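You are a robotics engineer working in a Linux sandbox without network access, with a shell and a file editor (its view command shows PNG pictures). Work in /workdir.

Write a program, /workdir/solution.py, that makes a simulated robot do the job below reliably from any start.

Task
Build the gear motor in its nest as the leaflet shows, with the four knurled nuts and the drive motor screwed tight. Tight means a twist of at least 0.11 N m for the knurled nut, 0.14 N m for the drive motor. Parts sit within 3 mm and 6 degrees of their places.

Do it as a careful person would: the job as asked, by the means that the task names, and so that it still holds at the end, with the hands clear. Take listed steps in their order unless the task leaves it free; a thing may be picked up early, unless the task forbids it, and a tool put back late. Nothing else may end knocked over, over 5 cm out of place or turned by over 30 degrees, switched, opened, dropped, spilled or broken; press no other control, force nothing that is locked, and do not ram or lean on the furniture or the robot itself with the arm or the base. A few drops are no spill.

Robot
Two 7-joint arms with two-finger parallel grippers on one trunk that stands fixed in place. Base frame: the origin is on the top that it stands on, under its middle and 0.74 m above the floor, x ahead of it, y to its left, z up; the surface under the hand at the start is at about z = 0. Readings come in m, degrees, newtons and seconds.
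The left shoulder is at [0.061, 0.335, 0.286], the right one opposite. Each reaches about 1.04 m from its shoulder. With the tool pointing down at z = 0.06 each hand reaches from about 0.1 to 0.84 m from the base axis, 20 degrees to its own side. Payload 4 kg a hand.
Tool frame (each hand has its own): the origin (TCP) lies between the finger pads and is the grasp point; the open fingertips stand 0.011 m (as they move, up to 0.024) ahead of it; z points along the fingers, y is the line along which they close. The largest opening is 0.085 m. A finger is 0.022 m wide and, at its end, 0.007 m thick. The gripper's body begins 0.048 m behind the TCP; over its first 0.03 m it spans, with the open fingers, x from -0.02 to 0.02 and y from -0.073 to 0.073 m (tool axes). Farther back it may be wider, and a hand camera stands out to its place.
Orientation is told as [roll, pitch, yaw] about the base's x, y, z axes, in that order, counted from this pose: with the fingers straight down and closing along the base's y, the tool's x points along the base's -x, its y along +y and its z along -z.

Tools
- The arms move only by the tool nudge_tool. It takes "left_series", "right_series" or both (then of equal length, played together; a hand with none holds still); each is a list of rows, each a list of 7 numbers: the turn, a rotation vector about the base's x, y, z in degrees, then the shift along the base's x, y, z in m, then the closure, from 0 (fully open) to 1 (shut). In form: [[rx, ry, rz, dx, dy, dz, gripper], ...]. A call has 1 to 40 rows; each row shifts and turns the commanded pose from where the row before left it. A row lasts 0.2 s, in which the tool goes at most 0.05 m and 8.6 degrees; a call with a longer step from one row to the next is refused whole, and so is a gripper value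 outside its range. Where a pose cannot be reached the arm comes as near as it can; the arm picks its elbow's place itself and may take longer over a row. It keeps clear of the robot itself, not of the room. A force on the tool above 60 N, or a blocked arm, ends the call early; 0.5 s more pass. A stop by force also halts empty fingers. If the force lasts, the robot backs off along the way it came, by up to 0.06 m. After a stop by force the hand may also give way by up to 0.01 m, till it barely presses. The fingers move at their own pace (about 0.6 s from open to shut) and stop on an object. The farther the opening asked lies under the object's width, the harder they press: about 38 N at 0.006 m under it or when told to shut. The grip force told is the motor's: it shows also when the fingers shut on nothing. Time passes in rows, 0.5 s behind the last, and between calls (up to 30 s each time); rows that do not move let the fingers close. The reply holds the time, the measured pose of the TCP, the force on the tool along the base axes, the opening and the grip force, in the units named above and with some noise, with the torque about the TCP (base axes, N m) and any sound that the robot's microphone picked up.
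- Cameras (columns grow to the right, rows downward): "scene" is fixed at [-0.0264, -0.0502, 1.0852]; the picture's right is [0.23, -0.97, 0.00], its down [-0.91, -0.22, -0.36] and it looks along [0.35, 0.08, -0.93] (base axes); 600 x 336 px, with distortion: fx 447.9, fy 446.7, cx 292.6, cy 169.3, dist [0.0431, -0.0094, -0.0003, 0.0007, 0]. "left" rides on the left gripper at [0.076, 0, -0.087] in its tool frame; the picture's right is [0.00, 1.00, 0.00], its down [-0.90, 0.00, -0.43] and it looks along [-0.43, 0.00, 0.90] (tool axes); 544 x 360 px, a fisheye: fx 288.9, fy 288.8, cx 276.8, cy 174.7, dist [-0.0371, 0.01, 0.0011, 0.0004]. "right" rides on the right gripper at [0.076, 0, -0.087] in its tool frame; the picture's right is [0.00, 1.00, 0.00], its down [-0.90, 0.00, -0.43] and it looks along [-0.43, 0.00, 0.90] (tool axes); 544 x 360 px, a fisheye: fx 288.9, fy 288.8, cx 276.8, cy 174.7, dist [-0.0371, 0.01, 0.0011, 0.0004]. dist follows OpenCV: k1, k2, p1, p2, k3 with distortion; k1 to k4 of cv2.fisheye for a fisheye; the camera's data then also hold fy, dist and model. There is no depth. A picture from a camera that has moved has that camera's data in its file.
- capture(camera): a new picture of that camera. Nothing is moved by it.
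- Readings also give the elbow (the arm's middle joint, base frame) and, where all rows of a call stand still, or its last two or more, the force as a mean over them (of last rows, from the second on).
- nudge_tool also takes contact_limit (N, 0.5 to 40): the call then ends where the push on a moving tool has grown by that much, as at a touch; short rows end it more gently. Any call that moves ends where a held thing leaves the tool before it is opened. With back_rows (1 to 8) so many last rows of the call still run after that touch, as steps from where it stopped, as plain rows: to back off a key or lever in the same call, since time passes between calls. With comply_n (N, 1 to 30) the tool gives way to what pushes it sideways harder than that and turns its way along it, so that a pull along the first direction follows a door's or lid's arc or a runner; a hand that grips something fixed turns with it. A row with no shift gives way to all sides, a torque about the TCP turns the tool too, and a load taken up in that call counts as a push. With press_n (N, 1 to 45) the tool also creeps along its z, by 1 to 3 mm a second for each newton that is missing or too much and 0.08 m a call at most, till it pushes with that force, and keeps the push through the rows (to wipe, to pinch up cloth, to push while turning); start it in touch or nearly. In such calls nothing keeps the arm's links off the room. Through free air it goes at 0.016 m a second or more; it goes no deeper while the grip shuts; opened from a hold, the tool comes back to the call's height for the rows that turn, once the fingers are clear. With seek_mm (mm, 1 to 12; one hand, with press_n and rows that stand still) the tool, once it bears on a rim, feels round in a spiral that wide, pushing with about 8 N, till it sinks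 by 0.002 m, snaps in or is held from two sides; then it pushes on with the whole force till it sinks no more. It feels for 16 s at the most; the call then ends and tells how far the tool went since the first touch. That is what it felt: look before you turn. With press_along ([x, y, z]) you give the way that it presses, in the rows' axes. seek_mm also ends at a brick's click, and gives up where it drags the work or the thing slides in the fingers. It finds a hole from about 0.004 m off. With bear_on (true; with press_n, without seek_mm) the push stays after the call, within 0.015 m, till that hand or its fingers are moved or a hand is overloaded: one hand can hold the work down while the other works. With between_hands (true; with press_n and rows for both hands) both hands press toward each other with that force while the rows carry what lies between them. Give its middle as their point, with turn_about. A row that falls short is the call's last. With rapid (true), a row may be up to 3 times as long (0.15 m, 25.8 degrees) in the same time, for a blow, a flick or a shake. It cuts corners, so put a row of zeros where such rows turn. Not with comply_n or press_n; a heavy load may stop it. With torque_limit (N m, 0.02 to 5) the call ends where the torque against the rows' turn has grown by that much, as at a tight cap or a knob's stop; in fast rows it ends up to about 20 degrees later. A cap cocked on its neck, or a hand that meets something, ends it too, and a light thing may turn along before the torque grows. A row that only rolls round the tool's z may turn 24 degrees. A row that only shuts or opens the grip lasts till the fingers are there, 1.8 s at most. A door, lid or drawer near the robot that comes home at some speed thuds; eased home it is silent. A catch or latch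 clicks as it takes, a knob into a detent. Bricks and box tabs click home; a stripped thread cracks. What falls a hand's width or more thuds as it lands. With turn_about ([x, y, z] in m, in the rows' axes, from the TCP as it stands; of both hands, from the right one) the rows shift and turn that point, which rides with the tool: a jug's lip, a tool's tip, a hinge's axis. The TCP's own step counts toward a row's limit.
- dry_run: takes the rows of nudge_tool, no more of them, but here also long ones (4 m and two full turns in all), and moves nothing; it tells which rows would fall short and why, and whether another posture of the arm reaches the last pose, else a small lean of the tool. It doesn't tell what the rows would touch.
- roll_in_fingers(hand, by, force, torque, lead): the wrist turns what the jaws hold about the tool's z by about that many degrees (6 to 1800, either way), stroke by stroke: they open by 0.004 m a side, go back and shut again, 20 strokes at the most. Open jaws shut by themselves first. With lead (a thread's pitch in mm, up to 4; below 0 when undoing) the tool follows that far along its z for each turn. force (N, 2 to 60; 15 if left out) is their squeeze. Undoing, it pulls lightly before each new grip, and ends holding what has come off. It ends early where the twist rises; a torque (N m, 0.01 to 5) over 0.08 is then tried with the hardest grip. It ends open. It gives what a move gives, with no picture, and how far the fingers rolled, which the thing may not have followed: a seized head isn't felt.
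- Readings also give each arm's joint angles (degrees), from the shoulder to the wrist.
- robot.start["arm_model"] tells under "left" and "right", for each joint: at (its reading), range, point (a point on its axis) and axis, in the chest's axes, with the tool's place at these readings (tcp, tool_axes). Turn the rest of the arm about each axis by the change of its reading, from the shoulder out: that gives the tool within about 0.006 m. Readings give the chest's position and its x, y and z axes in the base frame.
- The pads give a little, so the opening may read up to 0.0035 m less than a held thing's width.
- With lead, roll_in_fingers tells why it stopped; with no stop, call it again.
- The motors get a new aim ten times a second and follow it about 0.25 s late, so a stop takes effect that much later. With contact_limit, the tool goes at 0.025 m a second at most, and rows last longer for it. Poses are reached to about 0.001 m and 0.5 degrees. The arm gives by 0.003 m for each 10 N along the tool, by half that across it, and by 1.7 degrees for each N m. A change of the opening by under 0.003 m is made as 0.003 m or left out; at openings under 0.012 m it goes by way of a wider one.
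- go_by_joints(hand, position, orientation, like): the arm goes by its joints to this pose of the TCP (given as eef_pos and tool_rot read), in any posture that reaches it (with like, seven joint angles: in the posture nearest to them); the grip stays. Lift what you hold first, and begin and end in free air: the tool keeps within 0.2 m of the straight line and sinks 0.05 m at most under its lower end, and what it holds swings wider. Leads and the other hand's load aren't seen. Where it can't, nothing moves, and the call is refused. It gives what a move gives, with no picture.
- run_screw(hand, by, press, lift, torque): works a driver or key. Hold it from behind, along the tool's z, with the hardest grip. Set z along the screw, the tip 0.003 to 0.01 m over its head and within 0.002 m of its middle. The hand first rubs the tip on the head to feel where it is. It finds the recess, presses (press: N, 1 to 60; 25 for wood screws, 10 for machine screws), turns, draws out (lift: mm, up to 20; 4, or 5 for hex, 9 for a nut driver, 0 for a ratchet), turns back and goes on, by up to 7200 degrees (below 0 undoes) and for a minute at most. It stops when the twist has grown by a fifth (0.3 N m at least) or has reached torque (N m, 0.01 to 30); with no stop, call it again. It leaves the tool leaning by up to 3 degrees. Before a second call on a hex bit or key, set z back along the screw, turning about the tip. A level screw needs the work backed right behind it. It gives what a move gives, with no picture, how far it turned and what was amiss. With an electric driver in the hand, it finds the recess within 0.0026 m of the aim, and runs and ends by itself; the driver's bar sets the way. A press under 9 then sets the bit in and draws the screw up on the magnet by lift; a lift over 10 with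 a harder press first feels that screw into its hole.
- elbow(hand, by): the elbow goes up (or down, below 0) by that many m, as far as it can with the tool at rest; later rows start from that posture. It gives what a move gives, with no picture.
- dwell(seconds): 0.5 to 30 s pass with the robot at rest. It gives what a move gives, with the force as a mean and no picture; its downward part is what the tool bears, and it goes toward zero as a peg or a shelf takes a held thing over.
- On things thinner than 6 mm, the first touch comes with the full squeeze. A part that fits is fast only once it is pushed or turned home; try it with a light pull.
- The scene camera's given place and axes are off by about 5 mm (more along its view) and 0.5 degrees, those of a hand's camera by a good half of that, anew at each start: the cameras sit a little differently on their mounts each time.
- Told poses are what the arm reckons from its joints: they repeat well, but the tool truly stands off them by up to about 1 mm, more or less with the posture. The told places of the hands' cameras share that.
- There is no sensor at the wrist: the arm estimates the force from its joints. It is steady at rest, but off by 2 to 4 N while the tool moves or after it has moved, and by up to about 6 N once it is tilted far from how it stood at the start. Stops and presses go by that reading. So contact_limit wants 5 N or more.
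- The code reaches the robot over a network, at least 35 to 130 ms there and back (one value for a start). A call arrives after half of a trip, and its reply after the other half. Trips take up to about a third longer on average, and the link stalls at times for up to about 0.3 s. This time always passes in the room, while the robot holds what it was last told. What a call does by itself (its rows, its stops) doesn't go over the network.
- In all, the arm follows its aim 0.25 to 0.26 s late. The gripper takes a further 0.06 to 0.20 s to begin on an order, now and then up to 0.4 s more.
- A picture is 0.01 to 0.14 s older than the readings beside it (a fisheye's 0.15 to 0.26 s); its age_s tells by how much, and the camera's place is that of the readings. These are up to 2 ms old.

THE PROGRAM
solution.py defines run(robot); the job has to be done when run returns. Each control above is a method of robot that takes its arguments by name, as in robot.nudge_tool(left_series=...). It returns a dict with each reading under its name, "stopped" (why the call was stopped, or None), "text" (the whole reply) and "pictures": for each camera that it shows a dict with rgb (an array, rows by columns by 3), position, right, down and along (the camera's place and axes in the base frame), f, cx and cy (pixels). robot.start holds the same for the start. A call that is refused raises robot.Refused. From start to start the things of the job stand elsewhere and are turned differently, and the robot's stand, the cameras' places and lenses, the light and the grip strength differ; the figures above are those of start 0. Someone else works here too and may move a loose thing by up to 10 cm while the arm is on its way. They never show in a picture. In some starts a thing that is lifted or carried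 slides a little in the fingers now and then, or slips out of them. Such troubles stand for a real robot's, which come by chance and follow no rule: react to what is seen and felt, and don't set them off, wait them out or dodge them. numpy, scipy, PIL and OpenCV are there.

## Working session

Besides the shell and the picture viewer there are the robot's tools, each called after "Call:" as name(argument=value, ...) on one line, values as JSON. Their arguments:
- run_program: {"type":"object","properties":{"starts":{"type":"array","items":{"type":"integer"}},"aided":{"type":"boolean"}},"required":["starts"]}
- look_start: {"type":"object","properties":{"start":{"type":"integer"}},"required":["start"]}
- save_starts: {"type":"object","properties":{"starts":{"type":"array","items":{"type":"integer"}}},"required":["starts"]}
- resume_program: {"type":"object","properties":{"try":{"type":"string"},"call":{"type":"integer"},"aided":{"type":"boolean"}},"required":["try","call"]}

Start 0 reads:
t: 0.0
left_eef_pos: [0.4473, 0.1083, 0.2626]
left_tool_rot: [0.0, -0.1, 0.1]
left_ft_force: [0.0, 0.0, 0.0]
left_wrist_torque: [0.0, 0.0, 0.0]
left_width: 0.0853
left_finger_force: 0.0
left_joint angles: [8.1, 24.3, -31.8, 88.1, 13.3, 71.4, 138.0]
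left_elbow: [0.229, 0.312, 0.6709]
right_eef_pos: [0.5169, -0.3722, 0.2879]
right_tool_rot: [0.0, 0.0, 0.0]
right_ft_force: [0.0, 0.0, 0.0]
right_wrist_torque: [0.0, 0.0, 0.0]
right_width: 0.0853
right_finger_force: 0.0
right_joint angles: [32.4, 29.7, 61.3, 84.6, -26.1, 81.1, -150.2]
right_elbow: [0.2452, -0.223, 0.6491]
chest position: [-0.0, 0.0002, 0.2859]
chest axes: [[1.0, 0.0, 0.0], [0.0, 1.0, 0.0], [0.0, 0.0, 1.0]]
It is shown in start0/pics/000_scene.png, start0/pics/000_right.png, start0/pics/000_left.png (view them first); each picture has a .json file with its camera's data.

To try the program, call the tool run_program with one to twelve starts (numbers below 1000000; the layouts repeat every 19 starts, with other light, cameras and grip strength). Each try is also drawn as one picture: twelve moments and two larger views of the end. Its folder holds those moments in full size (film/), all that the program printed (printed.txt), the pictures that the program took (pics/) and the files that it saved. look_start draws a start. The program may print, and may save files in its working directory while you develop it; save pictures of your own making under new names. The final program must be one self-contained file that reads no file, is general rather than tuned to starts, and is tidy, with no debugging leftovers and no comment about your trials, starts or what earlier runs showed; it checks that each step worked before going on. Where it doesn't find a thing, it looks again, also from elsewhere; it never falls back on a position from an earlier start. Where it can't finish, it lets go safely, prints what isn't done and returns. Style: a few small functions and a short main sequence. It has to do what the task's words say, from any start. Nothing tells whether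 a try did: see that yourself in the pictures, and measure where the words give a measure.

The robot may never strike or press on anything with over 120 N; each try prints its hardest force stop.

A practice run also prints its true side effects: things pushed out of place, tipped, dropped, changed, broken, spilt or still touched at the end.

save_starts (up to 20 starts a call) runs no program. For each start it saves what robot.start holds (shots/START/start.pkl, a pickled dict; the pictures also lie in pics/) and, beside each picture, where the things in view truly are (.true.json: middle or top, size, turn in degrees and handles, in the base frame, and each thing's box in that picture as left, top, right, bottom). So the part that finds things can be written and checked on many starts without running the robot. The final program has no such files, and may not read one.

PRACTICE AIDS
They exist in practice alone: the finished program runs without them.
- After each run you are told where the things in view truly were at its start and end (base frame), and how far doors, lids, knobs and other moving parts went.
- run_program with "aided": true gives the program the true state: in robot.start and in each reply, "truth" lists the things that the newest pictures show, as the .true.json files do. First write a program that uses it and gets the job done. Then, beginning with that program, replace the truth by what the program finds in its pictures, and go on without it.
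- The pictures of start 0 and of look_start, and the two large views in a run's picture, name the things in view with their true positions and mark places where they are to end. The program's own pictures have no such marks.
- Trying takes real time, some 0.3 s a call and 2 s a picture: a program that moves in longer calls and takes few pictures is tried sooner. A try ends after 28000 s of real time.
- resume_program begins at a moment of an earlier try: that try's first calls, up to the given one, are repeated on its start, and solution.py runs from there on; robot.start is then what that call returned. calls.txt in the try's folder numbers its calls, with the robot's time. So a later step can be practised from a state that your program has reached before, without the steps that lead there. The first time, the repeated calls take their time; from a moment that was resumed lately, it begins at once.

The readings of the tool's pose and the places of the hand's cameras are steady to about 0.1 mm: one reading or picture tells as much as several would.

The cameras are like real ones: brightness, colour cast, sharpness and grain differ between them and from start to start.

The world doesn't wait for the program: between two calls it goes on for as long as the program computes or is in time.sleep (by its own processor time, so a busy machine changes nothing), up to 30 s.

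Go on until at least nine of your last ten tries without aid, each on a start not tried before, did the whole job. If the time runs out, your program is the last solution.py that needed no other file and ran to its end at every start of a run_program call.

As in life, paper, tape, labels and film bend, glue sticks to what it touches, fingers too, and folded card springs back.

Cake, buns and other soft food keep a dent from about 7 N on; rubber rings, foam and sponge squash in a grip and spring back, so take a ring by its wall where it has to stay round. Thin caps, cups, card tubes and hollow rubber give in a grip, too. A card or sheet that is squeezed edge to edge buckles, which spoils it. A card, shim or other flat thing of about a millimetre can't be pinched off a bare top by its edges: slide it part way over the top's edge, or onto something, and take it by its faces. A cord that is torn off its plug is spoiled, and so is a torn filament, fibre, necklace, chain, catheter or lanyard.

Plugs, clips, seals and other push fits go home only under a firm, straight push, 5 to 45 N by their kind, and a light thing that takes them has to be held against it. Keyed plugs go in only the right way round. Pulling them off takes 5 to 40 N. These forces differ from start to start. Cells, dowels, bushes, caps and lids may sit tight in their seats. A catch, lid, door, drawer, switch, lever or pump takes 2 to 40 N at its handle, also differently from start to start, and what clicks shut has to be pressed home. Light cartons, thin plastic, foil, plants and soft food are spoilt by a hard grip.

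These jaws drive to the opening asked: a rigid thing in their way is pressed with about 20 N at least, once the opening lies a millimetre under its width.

```bash
cd /workdir; ls -laR . | head -50; cat start0/pics/*.json; nproc; free -g; python3 -c "import cv2, numpy, scipy; print(cv2.__version__, numpy.__version__, scipy.__version__)"
```

```text
.:
total 16
drwxr-xr-x  4 agent agent 4096 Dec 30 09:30 .
drwxr-xr-x 22 root  root  4096 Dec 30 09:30 ..
drwxr-xr-x  2 agent agent 4096 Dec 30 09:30 pics
drwxr-xr-x  3 agent agent 4096 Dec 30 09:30 start0

./pics:
total 8
drwxr-xr-x 2 agent agent 4096 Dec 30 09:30 .
drwxr-xr-x 4 agent agent 4096 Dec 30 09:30 ..

./start0:
total 12
drwxr-xr-x 3 agent agent 4096 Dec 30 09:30 .
drwxr-xr-x 4 agent agent 4096 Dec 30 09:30 ..
drwxr-xr-x 2 agent agent 4096 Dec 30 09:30 pics

./start0/pics:
total 928
drwxr-xr-x 2 agent agent   4096 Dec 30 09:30 .
drwxr-xr-x 3 agent agent   4096 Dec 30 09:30 ..
-rw-r--r-- 1 agent agent    269 Jan  1  1970 000_left.json
-rw-r--r-- 1 agent agent 322121 Jan  1  1970 000_left.png
-rw-r--r-- 1 agent agent    263 Jan  1  1970 000_right.json
-rw-r--r-- 1 agent agent 278480 Jan  1  1970 000_right.png
-rw-r--r-- 1 agent agent    279 Jan  1  1970 000_scene.json
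-rw-r--r-- 1 agent agent 324199 Jan  1  1970 000_scene.png
{"position": [0.3721, 0.1082, 0.3487], "right": [-0.0027, 1.0, 0.0005], "down": [0.9019, 0.0023, 0.4317], "along": [0.4317, 0.0016, -0.9019], "f": 288.9, "cx": 276.8, "cy": 174.7, "fy": 288.8, "dist": [-0.0371, 0.01, 0.0011, 0.0004], "model": "fisheye", "age_s": 0.249}{"position": [0.441, -0.3723, 0.3743], "right": [-0.0011, 1.0, 0.0], "down": [0.9023, 0.001, 0.431], "along": [0.431, 0.0005, -0.9023], "f": 288.9, "cx": 276.8, "cy": 174.7, "fy": 288.8, "dist": [-0.0371, 0.01, 0.0011, 0.0004], "model": "fisheye", "age_s": 0.224}{"position": [-0.0264, -0.0502, 1.0852], "right": [0.2328, -0.9725, 0.0], "down": [-0.9081, -0.2174, -0.3579], "along": [0.3481, 0.0833, -0.9338], "f": 447.9, "cx": 292.6, "cy": 169.3, "fy": 446.7, "dist": [0.0431, -0.0094, -0.0003, 0.0007, 0], "model": "radial", "age_s": 0.044}2
               total        used        free      shared  buff/cache   available
Mem:               3           0           3           0           0           3
Swap:              0           0           0
4.12.0 2.3.5 1.16.1
```

View /workdir/start0/pics/000_scene.png

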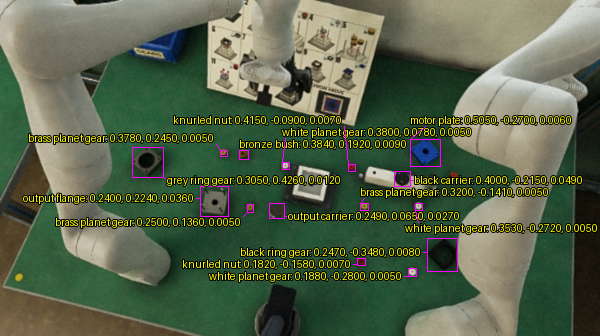

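View /workdir/start0/pics/000_right.png

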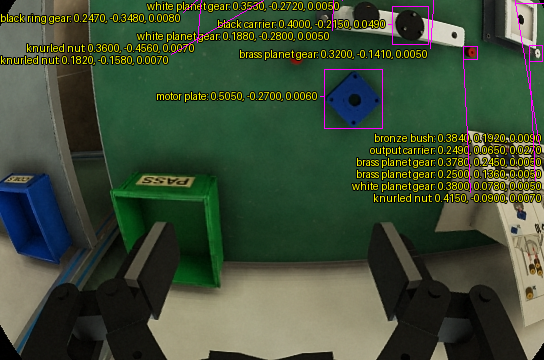

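View /workdir/start0/pics/000_left.png

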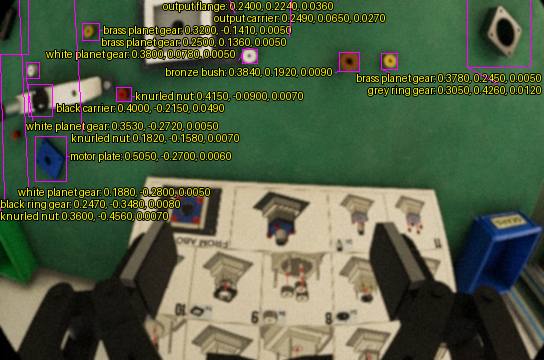

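Call:
save_starts(starts=[0,1,2,3,4,5,6,7,8,9,10,11,12,13,14,15,16,17,18])

```text
shots/0: start.pkl, pics/000_scene.true.json, pics/000_right.true.json, pics/000_left.true.json
shots/1: start.pkl, pics/000_scene.true.json, pics/000_right.true.json, pics/000_left.true.json
shots/2: start.pkl, pics/000_scene.true.json, pics/000_right.true.json, pics/000_left.true.json
shots/3: start.pkl, pics/000_scene.true.json, pics/000_right.true.json, pics/000_left.true.json
shots/4: start.pkl, pics/000_scene.true.json, pics/000_right.true.json, pics/000_left.true.json
shots/5: start.pkl, pics/000_scene.true.json, pics/000_right.true.json, pics/000_left.true.json
shots/6: start.pkl, pics/000_scene.true.json, pics/000_right.true.json, pics/000_left.true.json
shots/7: start.pkl, pics/000_scene.true.json, pics/000_right.true.json, pics/000_left.true.json
shots/8: start.pkl, pics/000_scene.true.json, pics/000_right.true.json, pics/000_left.true.json
shots/9: start.pkl, pics/000_scene.true.json, pics/000_right.true.json, pics/000_left.true.json
shots/10: start.pkl, pics/000_scene.true.json, pics/000_right.true.json, pics/000_left.true.json
shots/11: start.pkl, pics/000_scene.true.json, pics/000_right.true.json, pics/000_left.true.json
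shots/12: start.pkl, pics/000_scene.true.json, pics/000_right.true.json, pics/000_left.true.json
shots/13: start.pkl, pics/000_scene.true.json, pics/000_right.true.json, pics/000_left.true.json
shots/14: start.pkl, pics/000_scene.true.json, pics/000_right.true.json, pics/000_left.true.json
shots/15: start.pkl, pics/000_scene.true.json, pics/000_right.true.json, pics/000_left.true.json
shots/16: start.pkl, pics/000_scene.true.json, pics/000_right.true.json, pics/000_left.true.json
shots/17: start.pkl, pics/000_scene.true.json, pics/000_right.true.json, pics/000_left.true.json
shots/18: start.pkl, pics/000_scene.true.json, pics/000_right.true.json, pics/000_left.true.json
```

Call:
look_start(start=1)

```text
t: 0.0
left_eef_pos: [0.483, 0.3972, 0.3171]
left_tool_rot: [-0.1, -0.1, 0.3]
left_ft_force: [0.0, 0.0, 0.0]
left_wrist_torque: [0.0, 0.0, 0.0]
left_width: 0.0851
left_finger_force: 0.1
left_joint angles: [15.4, 17.8, 34.3, 85.9, -10.2, 79.3, -160.8]
left_elbow: [0.1891, 0.3011, 0.685]
right_eef_pos: [0.3743, -0.0382, 0.3353]
right_tool_rot: [0.0, 0.0, 0.0]
right_ft_force: [0.0, 0.0, 0.0]
right_wrist_torque: [0.0, 0.0, 0.0]
right_width: 0.0851
right_finger_force: 0.1
right_joint angles: [38.1, 16.5, -6.3, 81.8, 1.8, 81.8, 135.5]
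right_elbow: [0.1569, -0.2609, 0.6891]
chest position: [-0.0001, 0.0001, 0.2859]
chest axes: [[1.0, 0.0, 0.0], [0.0, 1.0, 0.0], [0.0, 0.0, 1.0]]
pictures: runs/002_start1/pics/000_scene.png, runs/002_start1/pics/000_right.png, runs/002_start1/pics/000_left.png
```

```bash
cd /workdir; ls shots/0 shots/0/pics; cat shots/0/pics/000_scene.true.json; python3 -c "
import pickle
s=pickle.load(open('shots/0/start.pkl','rb'))
for k,v in s.items():
    if k=='pictures':
        for c,p in v.items(): print(c,{a:(b if a!='rgb' else b.shape) for a,b in p.items()})
    else: print(k,v)
"
```

```text
shots/0:
pics
start.pkl

shots/0/pics:
000_left.json
000_left.png
000_left.true.json
000_right.json
000_right.png
000_right.true.json
000_scene.json
000_scene.png
000_scene.true.json
{"time_s": 0.0, "things": [{"name": "output flange", "centre": [0.24, 0.224, 0.036], "size": [0.056, 0.056, 0.071], "yaw": -173.0, "tilt": 0, "foot_top_z": [0.0, 0.071], "box": [200, 186, 228, 216]}, {"name": "bronze bush", "centre": [0.384, 0.192, 0.009], "size": [0.022, 0.021, 0.018], "yaw": 31.0, "tilt": 0, "foot_top_z": [0.0, 0.018], "box": [239, 150, 248, 159]}, {"name": "output carrier", "centre": [0.249, 0.065, 0.027], "size": [0.038, 0.038, 0.053], "yaw": -43.0, "tilt": 0, "foot_top_z": [0.0, 0.053], "box": [269, 203, 284, 218]}, {"name": "black carrier", "centre": [0.4, -0.215, 0.049], "size": [0.038, 0.038, 0.024], "yaw": -92.0, "tilt": 0, "foot_top_z": [0.037, 0.061], "box": [394, 171, 410, 186]}, {"name": "brass planet gear", "centre": [0.378, 0.245, 0.005], "size": [0.016, 0.015, 0.01], "yaw": 144.0, "tilt": 0, "foot_top_z": [0.0, 0.01], "box": [220, 150, 227, 156]}, {"name": "brass planet gear", "centre": [0.32, -0.141, 0.005], "size": [0.016, 0.015, 0.01], "yaw": 169.0, "tilt": 0, "foot_top_z":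 [0.0, 0.01], "box": [360, 203, 368, 210]}, {"name": "brass planet gear", "centre": [0.25, 0.136, 0.005], "size": [0.016, 0.015, 0.01], "yaw": -12.0, "tilt": 0, "foot_top_z": [0.0, 0.01], "box": [247, 204, 253, 212]}, {"name": "white planet gear", "centre": [0.38, 0.078, 0.005], "size": [0.016, 0.015, 0.01], "yaw": -46.0, "tilt": 0, "foot_top_z": [0.0, 0.01], "box": [282, 162, 289, 169]}, {"name": "white planet gear", "centre": [0.353, -0.272, 0.005], "size": [0.016, 0.015, 0.01], "yaw": 84.0, "tilt": 0, "foot_top_z": [0.0, 0.01], "box": [415, 203, 422, 210]}, {"name": "white planet gear", "centre": [0.188, -0.28, 0.005], "size": [0.016, 0.015, 0.01], "yaw": -100.0, "tilt": 0, "foot_top_z": [0.0, 0.01], "box": [408, 268, 416, 276]}, {"name": "grey ring gear", "centre": [0.305, 0.426, 0.012], "size": [0.056, 0.056, 0.023], "yaw": -25.0, "tilt": 0, "foot_top_z": [0.0, 0.023], "box": [132, 147, 163, 177]}, {"name": "black ring gear", "centre": [0.247, -0.348, 0.008], "size": [0.056, 0.056, 0.016], "yaw": -36.0, "tilt": 0, "foot_top_z": [0.0, 0.016], "box": [427, 238, 457, 271]}, {"name": "motor plate", "centre": [0.505, -0.27, 0.006], "size": [0.056, 0.056, 0.011], "yaw": -43.0, "tilt": 0, "foot_top_z": [0.0, 0.011], "box": [410, 139, 440, 166]}, {"name": "knurled nut", "centre": [0.36, -0.456, 0.007], "size": [0.015, 0.014, 0.014], "yaw": -91.0, "tilt": 0, "foot_top_z": [0.0, 0.014]}, {"name": "knurled nut", "centre": [0.415, -0.09, 0.007], "size": [0.015, 0.014, 0.014], "yaw": -4.0, "tilt": 0, "foot_top_z": [0.0, 0.014], "box": [348, 164, 355, 171]}, {"name": "knurled nut", "centre": [0.182, -0.158, 0.007], "size": [0.015, 0.014, 0.014], "yaw": -150.0, "tilt": 0, "foot_top_z": [0.0, 0.014], "box": [357, 258, 365, 265]}]}stopped None
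text t: 0.0
left_eef_pos: [0.4473, 0.1083, 0.2626]
left_tool_rot: [0.0, -0.1, 0.1]
left_ft_force: [0.0, 0.0, 0.0]
left_wrist_torque: [0.0, 0.0, 0.0]
left_width: 0.0853
left_finger_force: 0.0
left_joint angles: [8.1, 24.3, -31.8, 88.1, 13.3, 71.4, 138.0]
left_elbow: [0.229, 0.312, 0.6709]
right_eef_pos: [0.5169, -0.3722, 0.2879]
right_tool_rot: [0.0, 0.0, 0.0]
right_ft_force: [0.0, 0.0, 0.0]
right_wrist_torque: [0.0, 0.0, 0.0]
right_width: 0.0853
right_finger_force: 0.0
right_joint angles: [32.4, 29.7, 61.3, 84.6, -26.1, 81.1, -150.2]
right_elbow: [0.2452, -0.223, 0.6491]
chest position: [-0.0, 0.0002, 0.2859]
chest axes: [[1.0, 0.0, 0.0], [0.0, 1.0, 0.0], [0.0, 0.0, 1.0]]
t 0.0
left_eef_pos [0.4473, 0.1083, 0.2626]
left_tool_rot [0.0, -0.1, 0.1]
left_ft_force [0.0, 0.0, 0.0]
left_wrist_torque [0.0, 0.0, 0.0]
left_width 0.0853
left_finger_force 0.0
left_joint angles [8.1, 24.3, -31.8, 88.1, 13.3, 71.4, 138.0]
left_elbow [0.229, 0.312, 0.6709]
right_eef_pos [0.5169, -0.3722, 0.2879]
right_tool_rot [0.0, 0.0, 0.0]
right_ft_force [0.0, 0.0, 0.0]
right_wrist_torque [0.0, 0.0, 0.0]
right_width 0.0853
right_finger_force 0.0
right_joint angles [32.4, 29.7, 61.3, 84.6, -26.1, 81.1, -150.2]
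right_elbow [0.2452, -0.223, 0.6491]
chest position [-0.0, 0.0002, 0.2859]
chest axes [[1.0, 0.0, 0.0], [0.0, 1.0, 0.0], [0.0, 0.0, 1.0]]
scene {'position': array([-0.0264, -0.0502,  1.0852]), 'right': array([ 0.2328, -0.9725,  0.    ]), 'down': array([-0.9081, -0.2174, -0.3579]), 'along': array([ 0.3481,  0.0833, -0.9338]), 'f': 447.9, 'cx': 292.6, 'cy': 169.3, 'fy': 446.7, 'dist': array([ 0.0431, -0.0094, -0.0003,  0.0007,  0.    ]), 'model': 'radial', 'age_s': 0.044, 'rgb': (336, 600, 3)}
right {'position': array([ 0.441 , -0.3723,  0.3743]), 'right': array([-0.0011,  1.    ,  0.    ]), 'down': array([0.9023, 0.001 , 0.431 ]), 'along': array([ 4.310e-01,  5.000e-04, -9.023e-01]), 'f': 288.9, 'cx': 276.8, 'cy': 174.7, 'fy': 288.8, 'dist': array([-0.0371,  0.01  ,  0.0011,  0.0004]), 'model': 'fisheye', 'age_s': 0.224, 'rgb': (360, 544, 3)}
left {'position': array([0.3721, 0.1082, 0.3487]), 'right': array([-2.7e-03,  1.0e+00,  5.0e-04]), 'down': array([0.9019, 0.0023, 0.4317]), 'along': array([ 0.4317,  0.0016, -0.9019]), 'f': 288.9, 'cx': 276.8, 'cy': 174.7, 'fy': 288.8, 'dist': array([-0.0371,  0.01  ,  0.0011,  0.0004]), 'model': 'fisheye', 'age_s': 0.249, 'rgb': (360, 544, 3)}
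arm_model {'left': {'at': [8.12, 24.26, -31.81, 88.07, 13.27, 71.4, 138.0], 'range': [[-175.0, 175.0], [-126.0, 126.0], [-175.0, 175.0], [2.0, 145.0], [-175.0, 175.0], [-117.0, 117.0], [-175.0, 175.0]], 'point': [[0.06, 0.33, -0.1283], [0.0608, 0.3353, 0.0], [0.1472, 0.3294, 0.1918], [0.229, 0.3123, 0.385], [0.3723, 0.1754, 0.3201], [0.4469, 0.1082, 0.2863], [0.447, 0.1082, 0.1189]], 'axis': [[0.0, 0.0, -1.0], [0.1413, 0.99, 0.0], [0.4067, -0.0581, 0.9117], [0.5959, 0.7733, -0.2166], [0.7058, -0.6329, -0.3183], [0.6679, 0.7442, 0.0011], [0.0013, 0.0003, -1.0]], 'slides': [False, False, False, False, False, False, False], 'tcp': [0.4472, 0.1082, -0.0232], 'tool_axes': [[-1.0, -0.0017, -0.0013], [-0.0017, 1.0, 0.0003], [0.0013, 0.0003, -1.0]]}, 'right': {'at': [32.36, 29.68, 61.34, 84.59, -26.09, 81.07, -150.22], 'range': [[-175.0, 175.0], [-126.0, 126.0], [-175.0, 175.0], [2.0, 145.0], [-175.0, 175.0], [-117.0, 117.0], [-175.0, 175.0]], 'point': [[0.06, -0.33, -0.1283], [0.0629, -0.3345, 0.0], [0.1543, -0.2842, 0.1828], [0.2447, -0.2233, 0.3628], [0.4259, -0.3204, 0.3279], [0.5168, -0.3722, 0.3115], [0.517, -0.3721, 0.144]], 'axis': [[0.0, 0.0, 1.0], [-0.5352, 0.8447, 0.0], [-0.4183, -0.265, -0.8688], [0.3873, 0.8132, -0.4344], [-0.8574, 0.4909, 0.1545], [0.4969, 0.8678, 0.0001], [-0.0006, 0.0002, 1.0]], 'slides': [False, False, False, False, False, False, False], 'tcp': [0.5171, -0.3722, 0.002], 'tool_axes': [[-1.0, 0.0002, -0.0006], [0.0002, 1.0, -0.0002], [0.0006, -0.0002, -1.0]]}}
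```

View /workdir/runs/002_start1/pics/000_scene.png

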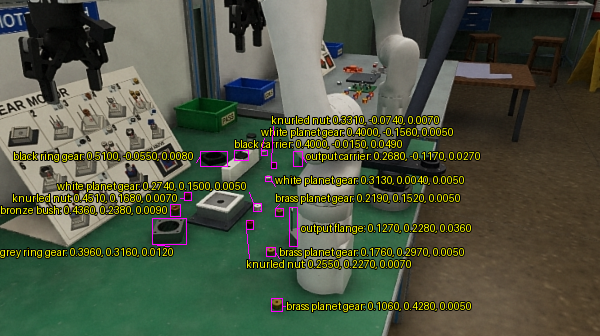

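```bash
cd /workdir; mkdir -p v; cat > montage.py <<'E'
import pickle, numpy as np, cv2
S=[pickle.load(open(f'shots/{i}/start.pkl','rb')) for i in range(19)]
for cam in ['scene','left','right']:
    ims=[]
    for i,s in enumerate(S):
        p=s['pictures'][cam]
        im=p['rgb'][:,:,::-1].copy()
        print(cam,i,im.shape,p['position'],p['along'],p['f'],p['cx'],p['cy'],p['dist'], s['left_eef_pos'] if cam=='left' else s['right_eef_pos'])
        im=cv2.resize(im,(600,336) if cam=='scene' else (544,360))
        cv2.putText(im,str(i),(5,25),0,0.8,(0,255,255),2)
        ims.append(im)
    ims.append(ims[0]*0);ims.append(ims[0]*0)
    rows=[np.hstack(ims[i:i+3]) for i in range(0,21,3)]
    cv2.imwrite(f'v/{cam}_a.png',np.vstack(rows[:4]))
    cv2.imwrite(f'v/{cam}_b.png',np.vstack(rows[4:]))
E
python3 montage.py
```

```text
scene 0 (336, 600, 3) [-0.0264 -0.0502  1.0852] [ 0.3481  0.0833 -0.9338] 447.9 292.6 169.3 [ 0.0431 -0.0094 -0.0003  0.0007  0.    ] [0.5169, -0.3722, 0.2879]
scene 1 (336, 600, 3) [-0.1214  0.946   0.509 ] [ 0.3291 -0.8406 -0.4302] 441.9 292.6 169.3 [ 0.0431 -0.0094 -0.0003  0.0007  0.    ] [0.3743, -0.0382, 0.3353]
scene 2 (336, 600, 3) [0.18   0.8234 0.6124] [ 0.0888 -0.801  -0.592 ] 382.3 292.6 169.3 [ 0.0431 -0.0094 -0.0003  0.0007  0.    ] [0.4244, -0.1763, 0.2579]
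scene 3 (336, 600, 3) [0.0444 0.9622 0.523 ] [ 0.2206 -0.8621 -0.4562] 434.9 292.6 169.3 [ 0.0431 -0.0094 -0.0003  0.0007  0.    ] [0.3764, -0.0053, 0.2855]
scene 4 (336, 600, 3) [ 0.0805 -0.6781  0.6192] [ 0.2322  0.742  -0.6288] 363.7 292.6 169.3 [ 0.0431 -0.0094 -0.0003  0.0007  0.    ] [0.4049, -0.2185, 0.2997]
scene 5 (336, 600, 3) [-0.1074  0.5291  0.8805] [ 0.3268 -0.5222 -0.7878] 349.1 292.6 169.3 [ 0.0431 -0.0094 -0.0003  0.0007  0.    ] [0.4257, -0.1756, 0.3394]
scene 6 (336, 600, 3) [-0.072   0.0229  1.149 ] [ 0.2677  0.0182 -0.9633] 447.9 292.6 169.3 [ 0.0431 -0.0094 -0.0003  0.0007  0.    ] [0.3744, 0.0356, 0.3542]
scene 7 (336, 600, 3) [-0.4028 -0.6337  0.4798] [ 0.6892  0.6235 -0.3691] 443.2 292.6 169.3 [ 0.0431 -0.0094 -0.0003  0.0007  0.    ] [0.4422, -0.1242, 0.2917]
scene 8 (336, 600, 3) [ 1.0247 -0.793   0.7056] [-0.5745  0.5623 -0.5948] 412.9 292.6 169.3 [ 0.0431 -0.0094 -0.0003  0.0007  0.    ] [0.4972, -0.2187, 0.2493]
scene 9 (336, 600, 3) [-0.1154  0.406   0.9046] [ 0.4612 -0.3189 -0.828 ] 447.9 292.6 169.3 [ 0.0431 -0.0094 -0.0003  0.0007  0.    ] [0.3734, -0.044, 0.3238]
scene 10 (336, 600, 3) [-0.0585 -0.3264  1.0803] [ 0.3619  0.2647 -0.8939] 432.3 292.6 169.3 [ 0.0431 -0.0094 -0.0003  0.0007  0.    ] [0.4415, -0.3177, 0.259]
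scene 11 (336, 600, 3) [-0.0417 -0.0602  1.0687] [ 0.2694  0.0658 -0.9608] 326.1 292.6 169.3 [ 0.0431 -0.0094 -0.0003  0.0007  0.    ] [0.4768, -0.2615, 0.3263]
scene 12 (336, 600, 3) [-0.1647 -0.4737  0.8162] [ 0.4482  0.5677 -0.6906] 447.9 292.6 169.3 [ 0.0431 -0.0094 -0.0003  0.0007  0.    ] [0.4432, -0.1244, 0.3022]
scene 13 (336, 600, 3) [-0.0914 -0.883   0.4792] [ 0.3157  0.8609 -0.3989] 413.0 292.6 169.3 [ 0.0431 -0.0094 -0.0003  0.0007  0.    ] [0.4992, -0.2156, 0.2896]
scene 14 (336, 600, 3) [-0.1116  0.1117  1.059 ] [ 0.3667 -0.0047 -0.9303] 428.0 292.6 169.3 [ 0.0431 -0.0094 -0.0003  0.0007  0.    ] [0.4331, -0.1547, 0.2515]
scene 15 (336, 600, 3) [-0.172   0.4939  0.8502] [ 0.3406 -0.5505 -0.7622] 356.4 292.6 169.3 [ 0.0431 -0.0094 -0.0003  0.0007  0.    ] [0.4994, -0.2149, 0.2922]
scene 16 (336, 600, 3) [-0.1521 -0.4624  0.7921] [ 0.4151  0.5393 -0.7327] 363.6 292.6 169.3 [ 0.0431 -0.0094 -0.0003  0.0007  0.    ] [0.4418, -0.1274, 0.3406]
scene 17 (336, 600, 3) [0.2263 0.8413 0.647 ] [ 0.0084 -0.7832 -0.6217] 395.4 292.6 169.3 [ 0.0431 -0.0094 -0.0003  0.0007  0.    ] [0.4402, -0.1332, 0.3236]
scene 18 (336, 600, 3) [-0.1211 -0.0815  1.0813] [ 0.3745  0.2828 -0.8831] 426.1 292.6 169.3 [ 0.0431 -0.0094 -0.0003  0.0007  0.    ] [0.3751, -0.0243, 0.321]
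left 0 (360, 544, 3) [0.3721 0.1082 0.3487] [ 0.4317  0.0016 -0.9019] 288.9 276.8 174.7 [-0.0371  0.01    0.0011  0.0004] [0.4473, 0.1083, 0.2626]
left 1 (360, 544, 3) [0.4074 0.3966 0.4032] [ 4.299e-01  1.000e-04 -9.029e-01] 288.9 276.8 174.7 [-0.0371  0.01    0.0011  0.0004] [0.483, 0.3972, 0.3171]
left 2 (360, 544, 3) [0.4043 0.2516 0.3531] [ 4.305e-01  5.000e-04 -9.026e-01] 288.9 276.8 174.7 [-0.0371  0.01    0.0011  0.0004] [0.4819, 0.2518, 0.2667]
left 3 (360, 544, 3) [0.3759 0.4447 0.4318] [ 4.317e-01  4.000e-04 -9.020e-01] 288.9 276.8 174.7 [-0.0371  0.01    0.0011  0.0004] [0.4532, 0.4446, 0.3453]
left 4 (360, 544, 3) [0.3688 0.1129 0.4023] [ 4.304e-01 -6.000e-04 -9.027e-01] 288.9 276.8 174.7 [-0.0371  0.01    0.0011  0.0004] [0.4454, 0.1138, 0.3159]
left 5 (360, 544, 3) [0.3322 0.2088 0.4136] [ 0.4312  0.0011 -0.9023] 288.9 276.8 174.7 [-0.0371  0.01    0.0011  0.0004] [0.409, 0.21, 0.3271]
left 6 (360, 544, 3) [0.3803 0.4558 0.3718] [ 0.4323  0.0026 -0.9017] 288.9 276.8 174.7 [-0.0371  0.01    0.0011  0.0004] [0.4557, 0.4549, 0.2852]
left 7 (360, 544, 3) [0.3553 0.1552 0.4233] [ 4.293e-01  2.000e-04 -9.031e-01] 288.9 276.8 174.7 [-0.0371  0.01    0.0011  0.0004] [0.4329, 0.156, 0.3371]
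left 8 (360, 544, 3) [0.3731 0.1022 0.3574] [ 4.307e-01 -7.000e-04 -9.025e-01] 288.9 276.8 174.7 [-0.0371  0.01    0.0011  0.0004] [0.4482, 0.1021, 0.2713]
left 9 (360, 544, 3) [0.2712 0.3024 0.4413] [ 4.318e-01  2.000e-04 -9.020e-01] 288.9 276.8 174.7 [-0.0371  0.01    0.0011  0.0004] [0.3479, 0.3014, 0.355]
left 10 (360, 544, 3) [0.4619 0.0662 0.4067] [ 0.4298  0.0017 -0.9029] 288.9 276.8 174.7 [-0.0371  0.01    0.0011  0.0004] [0.5392, 0.0665, 0.3204]
left 11 (360, 544, 3) [0.3691 0.1136 0.3656] [ 0.4315 -0.0014 -0.9021] 288.9 276.8 174.7 [-0.0371  0.01    0.0011  0.0004] [0.4455, 0.1141, 0.2793]
left 12 (360, 544, 3) [0.3443 0.1823 0.4311] [ 4.313e-01 -9.000e-04 -9.022e-01] 288.9 276.8 174.7 [-0.0371  0.01    0.0011  0.0004] [0.422, 0.1823, 0.3448]
left 13 (360, 544, 3) [0.3391 0.1977 0.3641] [ 0.4259  0.0015 -0.9048] 288.9 276.8 174.7 [-0.0371  0.01    0.0011  0.0004] [0.4149, 0.1966, 0.2775]
left 14 (360, 544, 3) [0.3418 0.189  0.3919] [ 4.303e-01  8.000e-04 -9.027e-01] 288.9 276.8 174.7 [-0.0371  0.01    0.0011  0.0004] [0.4186, 0.1899, 0.3055]
left 15 (360, 544, 3) [0.4072 0.2466 0.354 ] [ 4.307e-01  2.000e-04 -9.025e-01] 288.9 276.8 174.7 [-0.0371  0.01    0.0011  0.0004] [0.4833, 0.2476, 0.2677]
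left 16 (360, 544, 3) [0.3443 0.1864 0.4023] [ 0.429   0.0025 -0.9033] 288.9 276.8 174.7 [-0.0371  0.01    0.0011  0.0004] [0.42, 0.186, 0.3158]
left 17 (360, 544, 3) [0.3873 0.2828 0.4342] [ 4.330e-01  8.000e-04 -9.015e-01] 288.9 276.8 174.7 [-0.0371  0.01    0.0011  0.0004] [0.4644, 0.2826, 0.348]
left 18 (360, 544, 3) [0.3714 0.4547 0.3927] [ 4.302e-01 -2.000e-04 -9.028e-01] 288.9 276.8 174.7 [-0.0371  0.01    0.0011  0.0004] [0.4465, 0.4548, 0.3063]
right 0 (360, 544, 3) [ 0.441  -0.3723  0.3743] [ 4.310e-01  5.000e-04 -9.023e-01] 288.9 276.8 174.7 [-0.0371  0.01    0.0011  0.0004] [0.5169, -0.3722, 0.2879]
right 1 (360, 544, 3) [ 0.2981 -0.0383  0.4221] [ 4.281e-01 -5.000e-04 -9.037e-01] 288.9 276.8 174.7 [-0.0371  0.01    0.0011  0.0004] [0.3743, -0.0382, 0.3353]
right 2 (360, 544, 3) [ 0.3484 -0.1757  0.3451] [ 4.265e-01  6.000e-04 -9.045e-01] 288.9 276.8 174.7 [-0.0371  0.01    0.0011  0.0004] [0.4244, -0.1763, 0.2579]
right 3 (360, 544, 3) [ 0.2999 -0.005   0.3722] [ 4.305e-01 -3.000e-04 -9.027e-01] 288.9 276.8 174.7 [-0.0371  0.01    0.0011  0.0004] [0.3764, -0.0053, 0.2855]
right 4 (360, 544, 3) [ 0.3282 -0.2184  0.3867] [ 4.308e-01 -2.000e-04 -9.025e-01] 288.9 276.8 174.7 [-0.0371  0.01    0.0011  0.0004] [0.4049, -0.2185, 0.2997]
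right 5 (360, 544, 3) [ 0.3489 -0.1758  0.4258] [ 0.4334  0.0013 -0.9012] 288.9 276.8 174.7 [-0.0371  0.01    0.0011  0.0004] [0.4257, -0.1756, 0.3394]
right 6 (360, 544, 3) [0.2984 0.0358 0.4409] [ 0.4316  0.0023 -0.902 ] 288.9 276.8 174.7 [-0.0371  0.01    0.0011  0.0004] [0.3744, 0.0356, 0.3542]
right 7 (360, 544, 3) [ 0.3655 -0.124   0.3782] [ 4.297e-01  3.000e-04 -9.030e-01] 288.9 276.8 174.7 [-0.0371  0.01    0.0011  0.0004] [0.4422, -0.1242, 0.2917]
right 8 (360, 544, 3) [ 0.4212 -0.2189  0.3357] [ 4.310e-01  6.000e-04 -9.024e-01] 288.9 276.8 174.7 [-0.0371  0.01    0.0011  0.0004] [0.4972, -0.2187, 0.2493]
right 9 (360, 544, 3) [ 0.2972 -0.0437  0.4103] [ 4.321e-01  9.000e-04 -9.018e-01] 288.9 276.8 174.7 [-0.0371  0.01    0.0011  0.0004] [0.3734, -0.044, 0.3238]
right 10 (360, 544, 3) [ 0.363  -0.3174  0.3449] [ 0.4308  0.0013 -0.9024] 288.9 276.8 174.7 [-0.0371  0.01    0.0011  0.0004] [0.4415, -0.3177, 0.259]
right 11 (360, 544, 3) [ 0.4003 -0.2615  0.4128] [ 0.4313 -0.0015 -0.9022] 288.9 276.8 174.7 [-0.0371  0.01    0.0011  0.0004] [0.4768, -0.2615, 0.3263]
right 12 (360, 544, 3) [ 0.3662 -0.1242  0.3887] [ 4.350e-01 -3.000e-04 -9.004e-01] 288.9 276.8 174.7 [-0.0371  0.01    0.0011  0.0004] [0.4432, -0.1244, 0.3022]
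right 13 (360, 544, 3) [ 0.4231 -0.2156  0.3761] [ 0.4307  0.0021 -0.9025] 288.9 276.8 174.7 [-0.0371  0.01    0.0011  0.0004] [0.4992, -0.2156, 0.2896]
right 14 (360, 544, 3) [ 0.3556 -0.1548  0.338 ] [ 4.318e-01  2.000e-04 -9.020e-01] 288.9 276.8 174.7 [-0.0371  0.01    0.0011  0.0004] [0.4331, -0.1547, 0.2515]
right 15 (360, 544, 3) [ 0.4228 -0.2153  0.3789] [ 0.4316  0.0014 -0.9021] 288.9 276.8 174.7 [-0.0371  0.01    0.0011  0.0004] [0.4994, -0.2149, 0.2922]
right 16 (360, 544, 3) [ 0.3656 -0.1275  0.4271] [ 0.4313  0.0015 -0.9022] 288.9 276.8 174.7 [-0.0371  0.01    0.0011  0.0004] [0.4418, -0.1274, 0.3406]
right 17 (360, 544, 3) [ 0.3638 -0.1332  0.4101] [ 0.4327  0.0025 -0.9015] 288.9 276.8 174.7 [-0.0371  0.01    0.0011  0.0004] [0.4402, -0.1332, 0.3236]
right 18 (360, 544, 3) [ 0.2989 -0.0245  0.4073] [ 4.297e-01 -5.000e-04 -9.030e-01] 288.9 276.8 174.7 [-0.0371  0.01    0.0011  0.0004] [0.3751, -0.0243, 0.321]
```

View /workdir/v/scene_a.png

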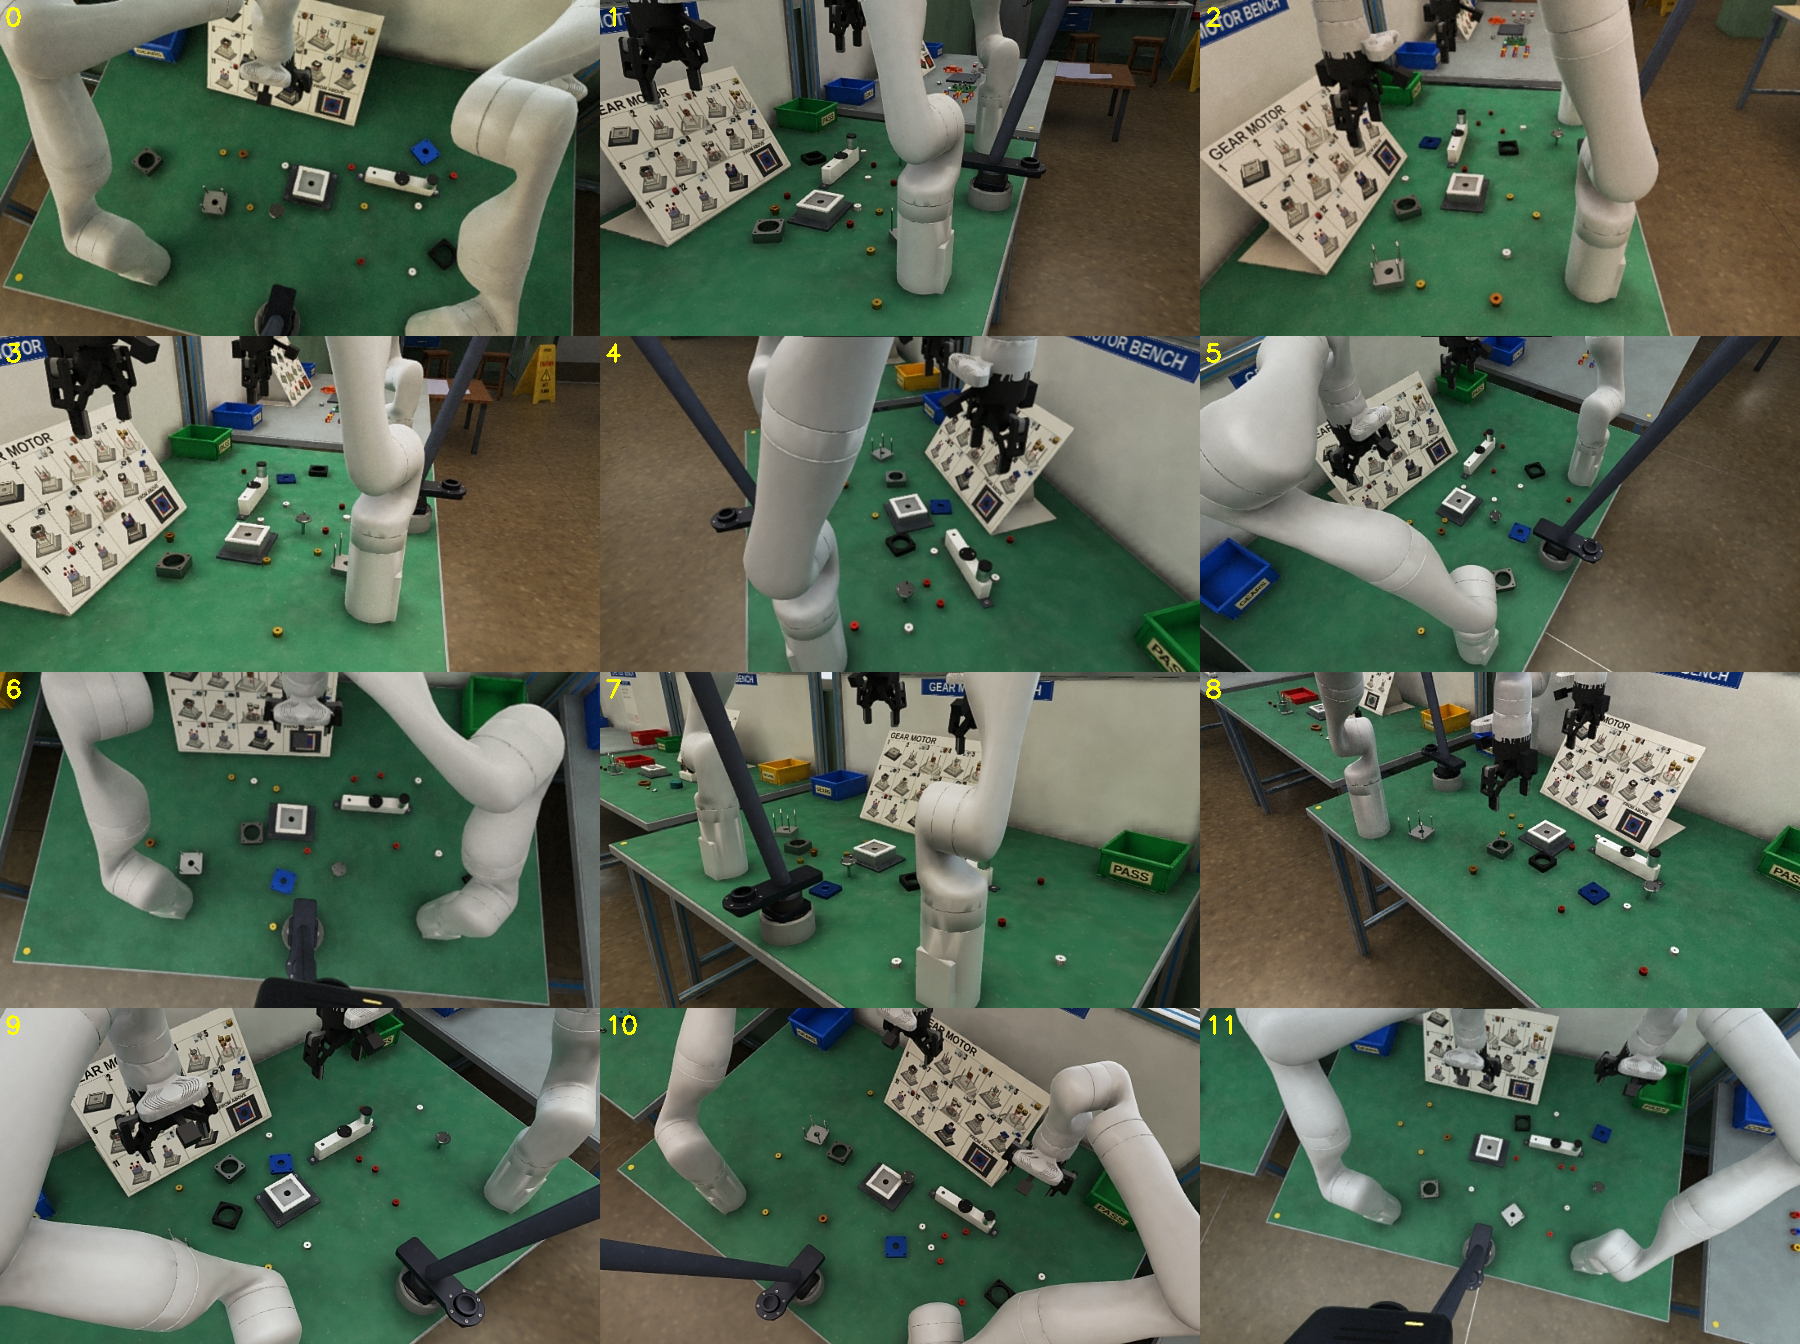

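View /workdir/v/scene_b.png

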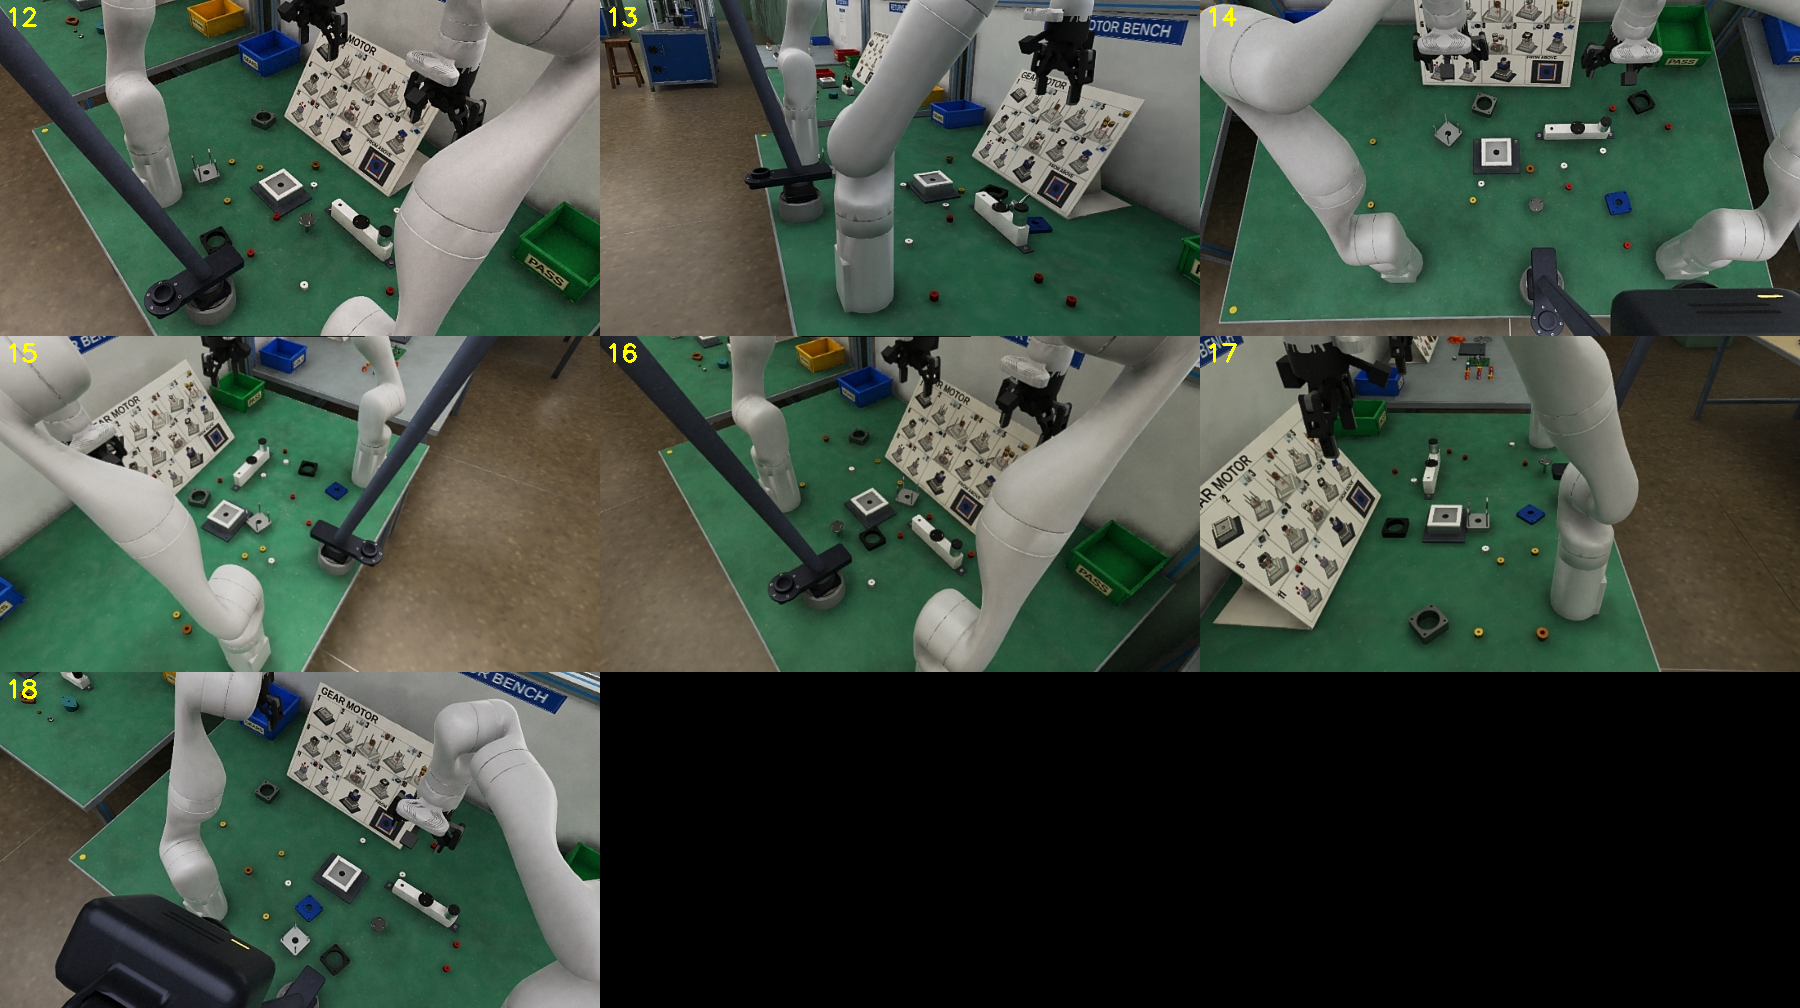

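```bash
cd /workdir; cat > truth.py <<'E'
import json,glob
def things(i):
    T={}
    for c in ['scene','left','right']:
        for t in json.load(open(f'shots/{i}/pics/000_{c}.true.json'))['things']:
            T[(t['name'],tuple(t['centre']))]=t
    return list(T.values())
if __name__=='__main__':
    import collections
    D=collections.defaultdict(list)
    for i in range(19):
        for t in things(i): D[t['name']].append((i,t))
    import numpy as np
    for n,L in D.items():
        C=np.array([t['centre'] for i,t in L])
        print(n,len(L),C.min(0),C.max(0),set(tuple(t['size']) for i,t in L),set(t['tilt'] for i,t in L),set(tuple(t['foot_top_z']) for i,t in L), set(k for i,t in L for k in t))
    import matplotlib
E
python3 truth.py; python3 - <<'E'
import sys; sys.path.insert(0,'/workdir')
from truth import *
import numpy as np, cv2
im=np.full((900,1500,3),255,np.uint8)
def px(x,y): return (int(750-y*1200),int(800-x*1200))
cols={}
rng=np.random.default_rng(1)
for i in range(19):
    for t in things(i):
        c=cols.setdefault(t['name'],tuple(int(v) for v in rng.integers(0,220,3)))
        cv2.circle(im,px(*t['centre'][:2]),int(t['size'][0]*600),c,2)
for k,(n,c) in enumerate(cols.items()): cv2.putText(im,n,(10,20+20*k),0,0.6,c,2)
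for x in np.arange(0,0.7,0.1): cv2.line(im,px(x,-.6),px(x,.6),(200,200,200)); 
for y in np.arange(-.6,0.61,0.1): cv2.line(im,px(0,y),px(.6,y),(200,200,200))
cv2.circle(im,px(0.06,0.33),55,(0,0,0),2);cv2.circle(im,px(0.06,-0.33),55,(0,0,0),2)
cv2.imwrite('/workdir/v/lay.png',im)
E
```

```text
output flange 19 [ 0.111 -0.248  0.036] [0.443 0.429 0.036] {(0.056, 0.056, 0.071)} {0} {(0.0, 0.071)} {'tilt', 'box', 'foot_top_z', 'name', 'centre', 'size', 'yaw'}
bronze bush 19 [ 0.131 -0.252  0.009] [0.518 0.509 0.009] {(0.022, 0.021, 0.018)} {0} {(0.0, 0.018)} {'tilt', 'box', 'foot_top_z', 'name', 'centre', 'size', 'yaw'}
output carrier 19 [ 0.073 -0.327  0.026] [0.768 0.249 0.035] {(0.038, 0.038, 0.053)} {0, 141} {(-0.007, 0.058), (0.008, 0.061), (0.0, 0.053)} {'tilt', 'box', 'foot_top_z', 'name', 'centre', 'size', 'yaw'}
black carrier 19 [ 0.3   -0.215  0.049] [0.665 0.05  0.049] {(0.038, 0.038, 0.024)} {0} {(0.037, 0.061)} {'tilt', 'box', 'foot_top_z', 'name', 'centre', 'size', 'yaw'}
brass planet gear 57 [ 0.012 -0.141  0.005] [0.567 0.473 0.005] {(0.016, 0.015, 0.01)} {0} {(0.0, 0.01)} {'tilt', 'box', 'foot_top_z', 'name', 'centre', 'size', 'yaw'}
white planet gear 57 [ 0.056 -0.465  0.005] [0.885 0.324 0.005] {(0.016, 0.015, 0.01)} {0} {(0.0, 0.01)} {'tilt', 'box', 'foot_top_z', 'name', 'centre', 'size', 'yaw'}
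grey ring gear 19 [ 0.087 -0.137  0.012] [0.492 0.446 0.012] {(0.056, 0.056, 0.023)} {0} {(0.0, 0.023)} {'tilt', 'box', 'foot_top_z', 'name', 'centre', 'size', 'yaw'}
black ring gear 19 [ 0.084 -0.436  0.008] [0.51  0.239 0.008] {(0.056, 0.056, 0.016)} {0} {(0.0, 0.016)} {'tilt', 'box', 'foot_top_z', 'name', 'centre', 'size', 'yaw'}
motor plate 19 [ 0.028 -0.318  0.006] [0.671 0.119 0.006] {(0.056, 0.056, 0.011)} {0} {(0.0, 0.011)} {'tilt', 'box', 'foot_top_z', 'name', 'centre', 'size', 'yaw'}
knurled nut 57 [ 0.068 -0.469  0.007] [0.867 0.227 0.007] {(0.015, 0.014, 0.014)} {0} {(0.0, 0.014)} {'tilt', 'box', 'foot_top_z', 'name', 'centre', 'size', 'yaw'}Traceback (most recent call last):
  File "/workdir/truth.py", line 17, in <module>
    import matplotlib
ModuleNotFoundError: No module named 'matplotlib'
```

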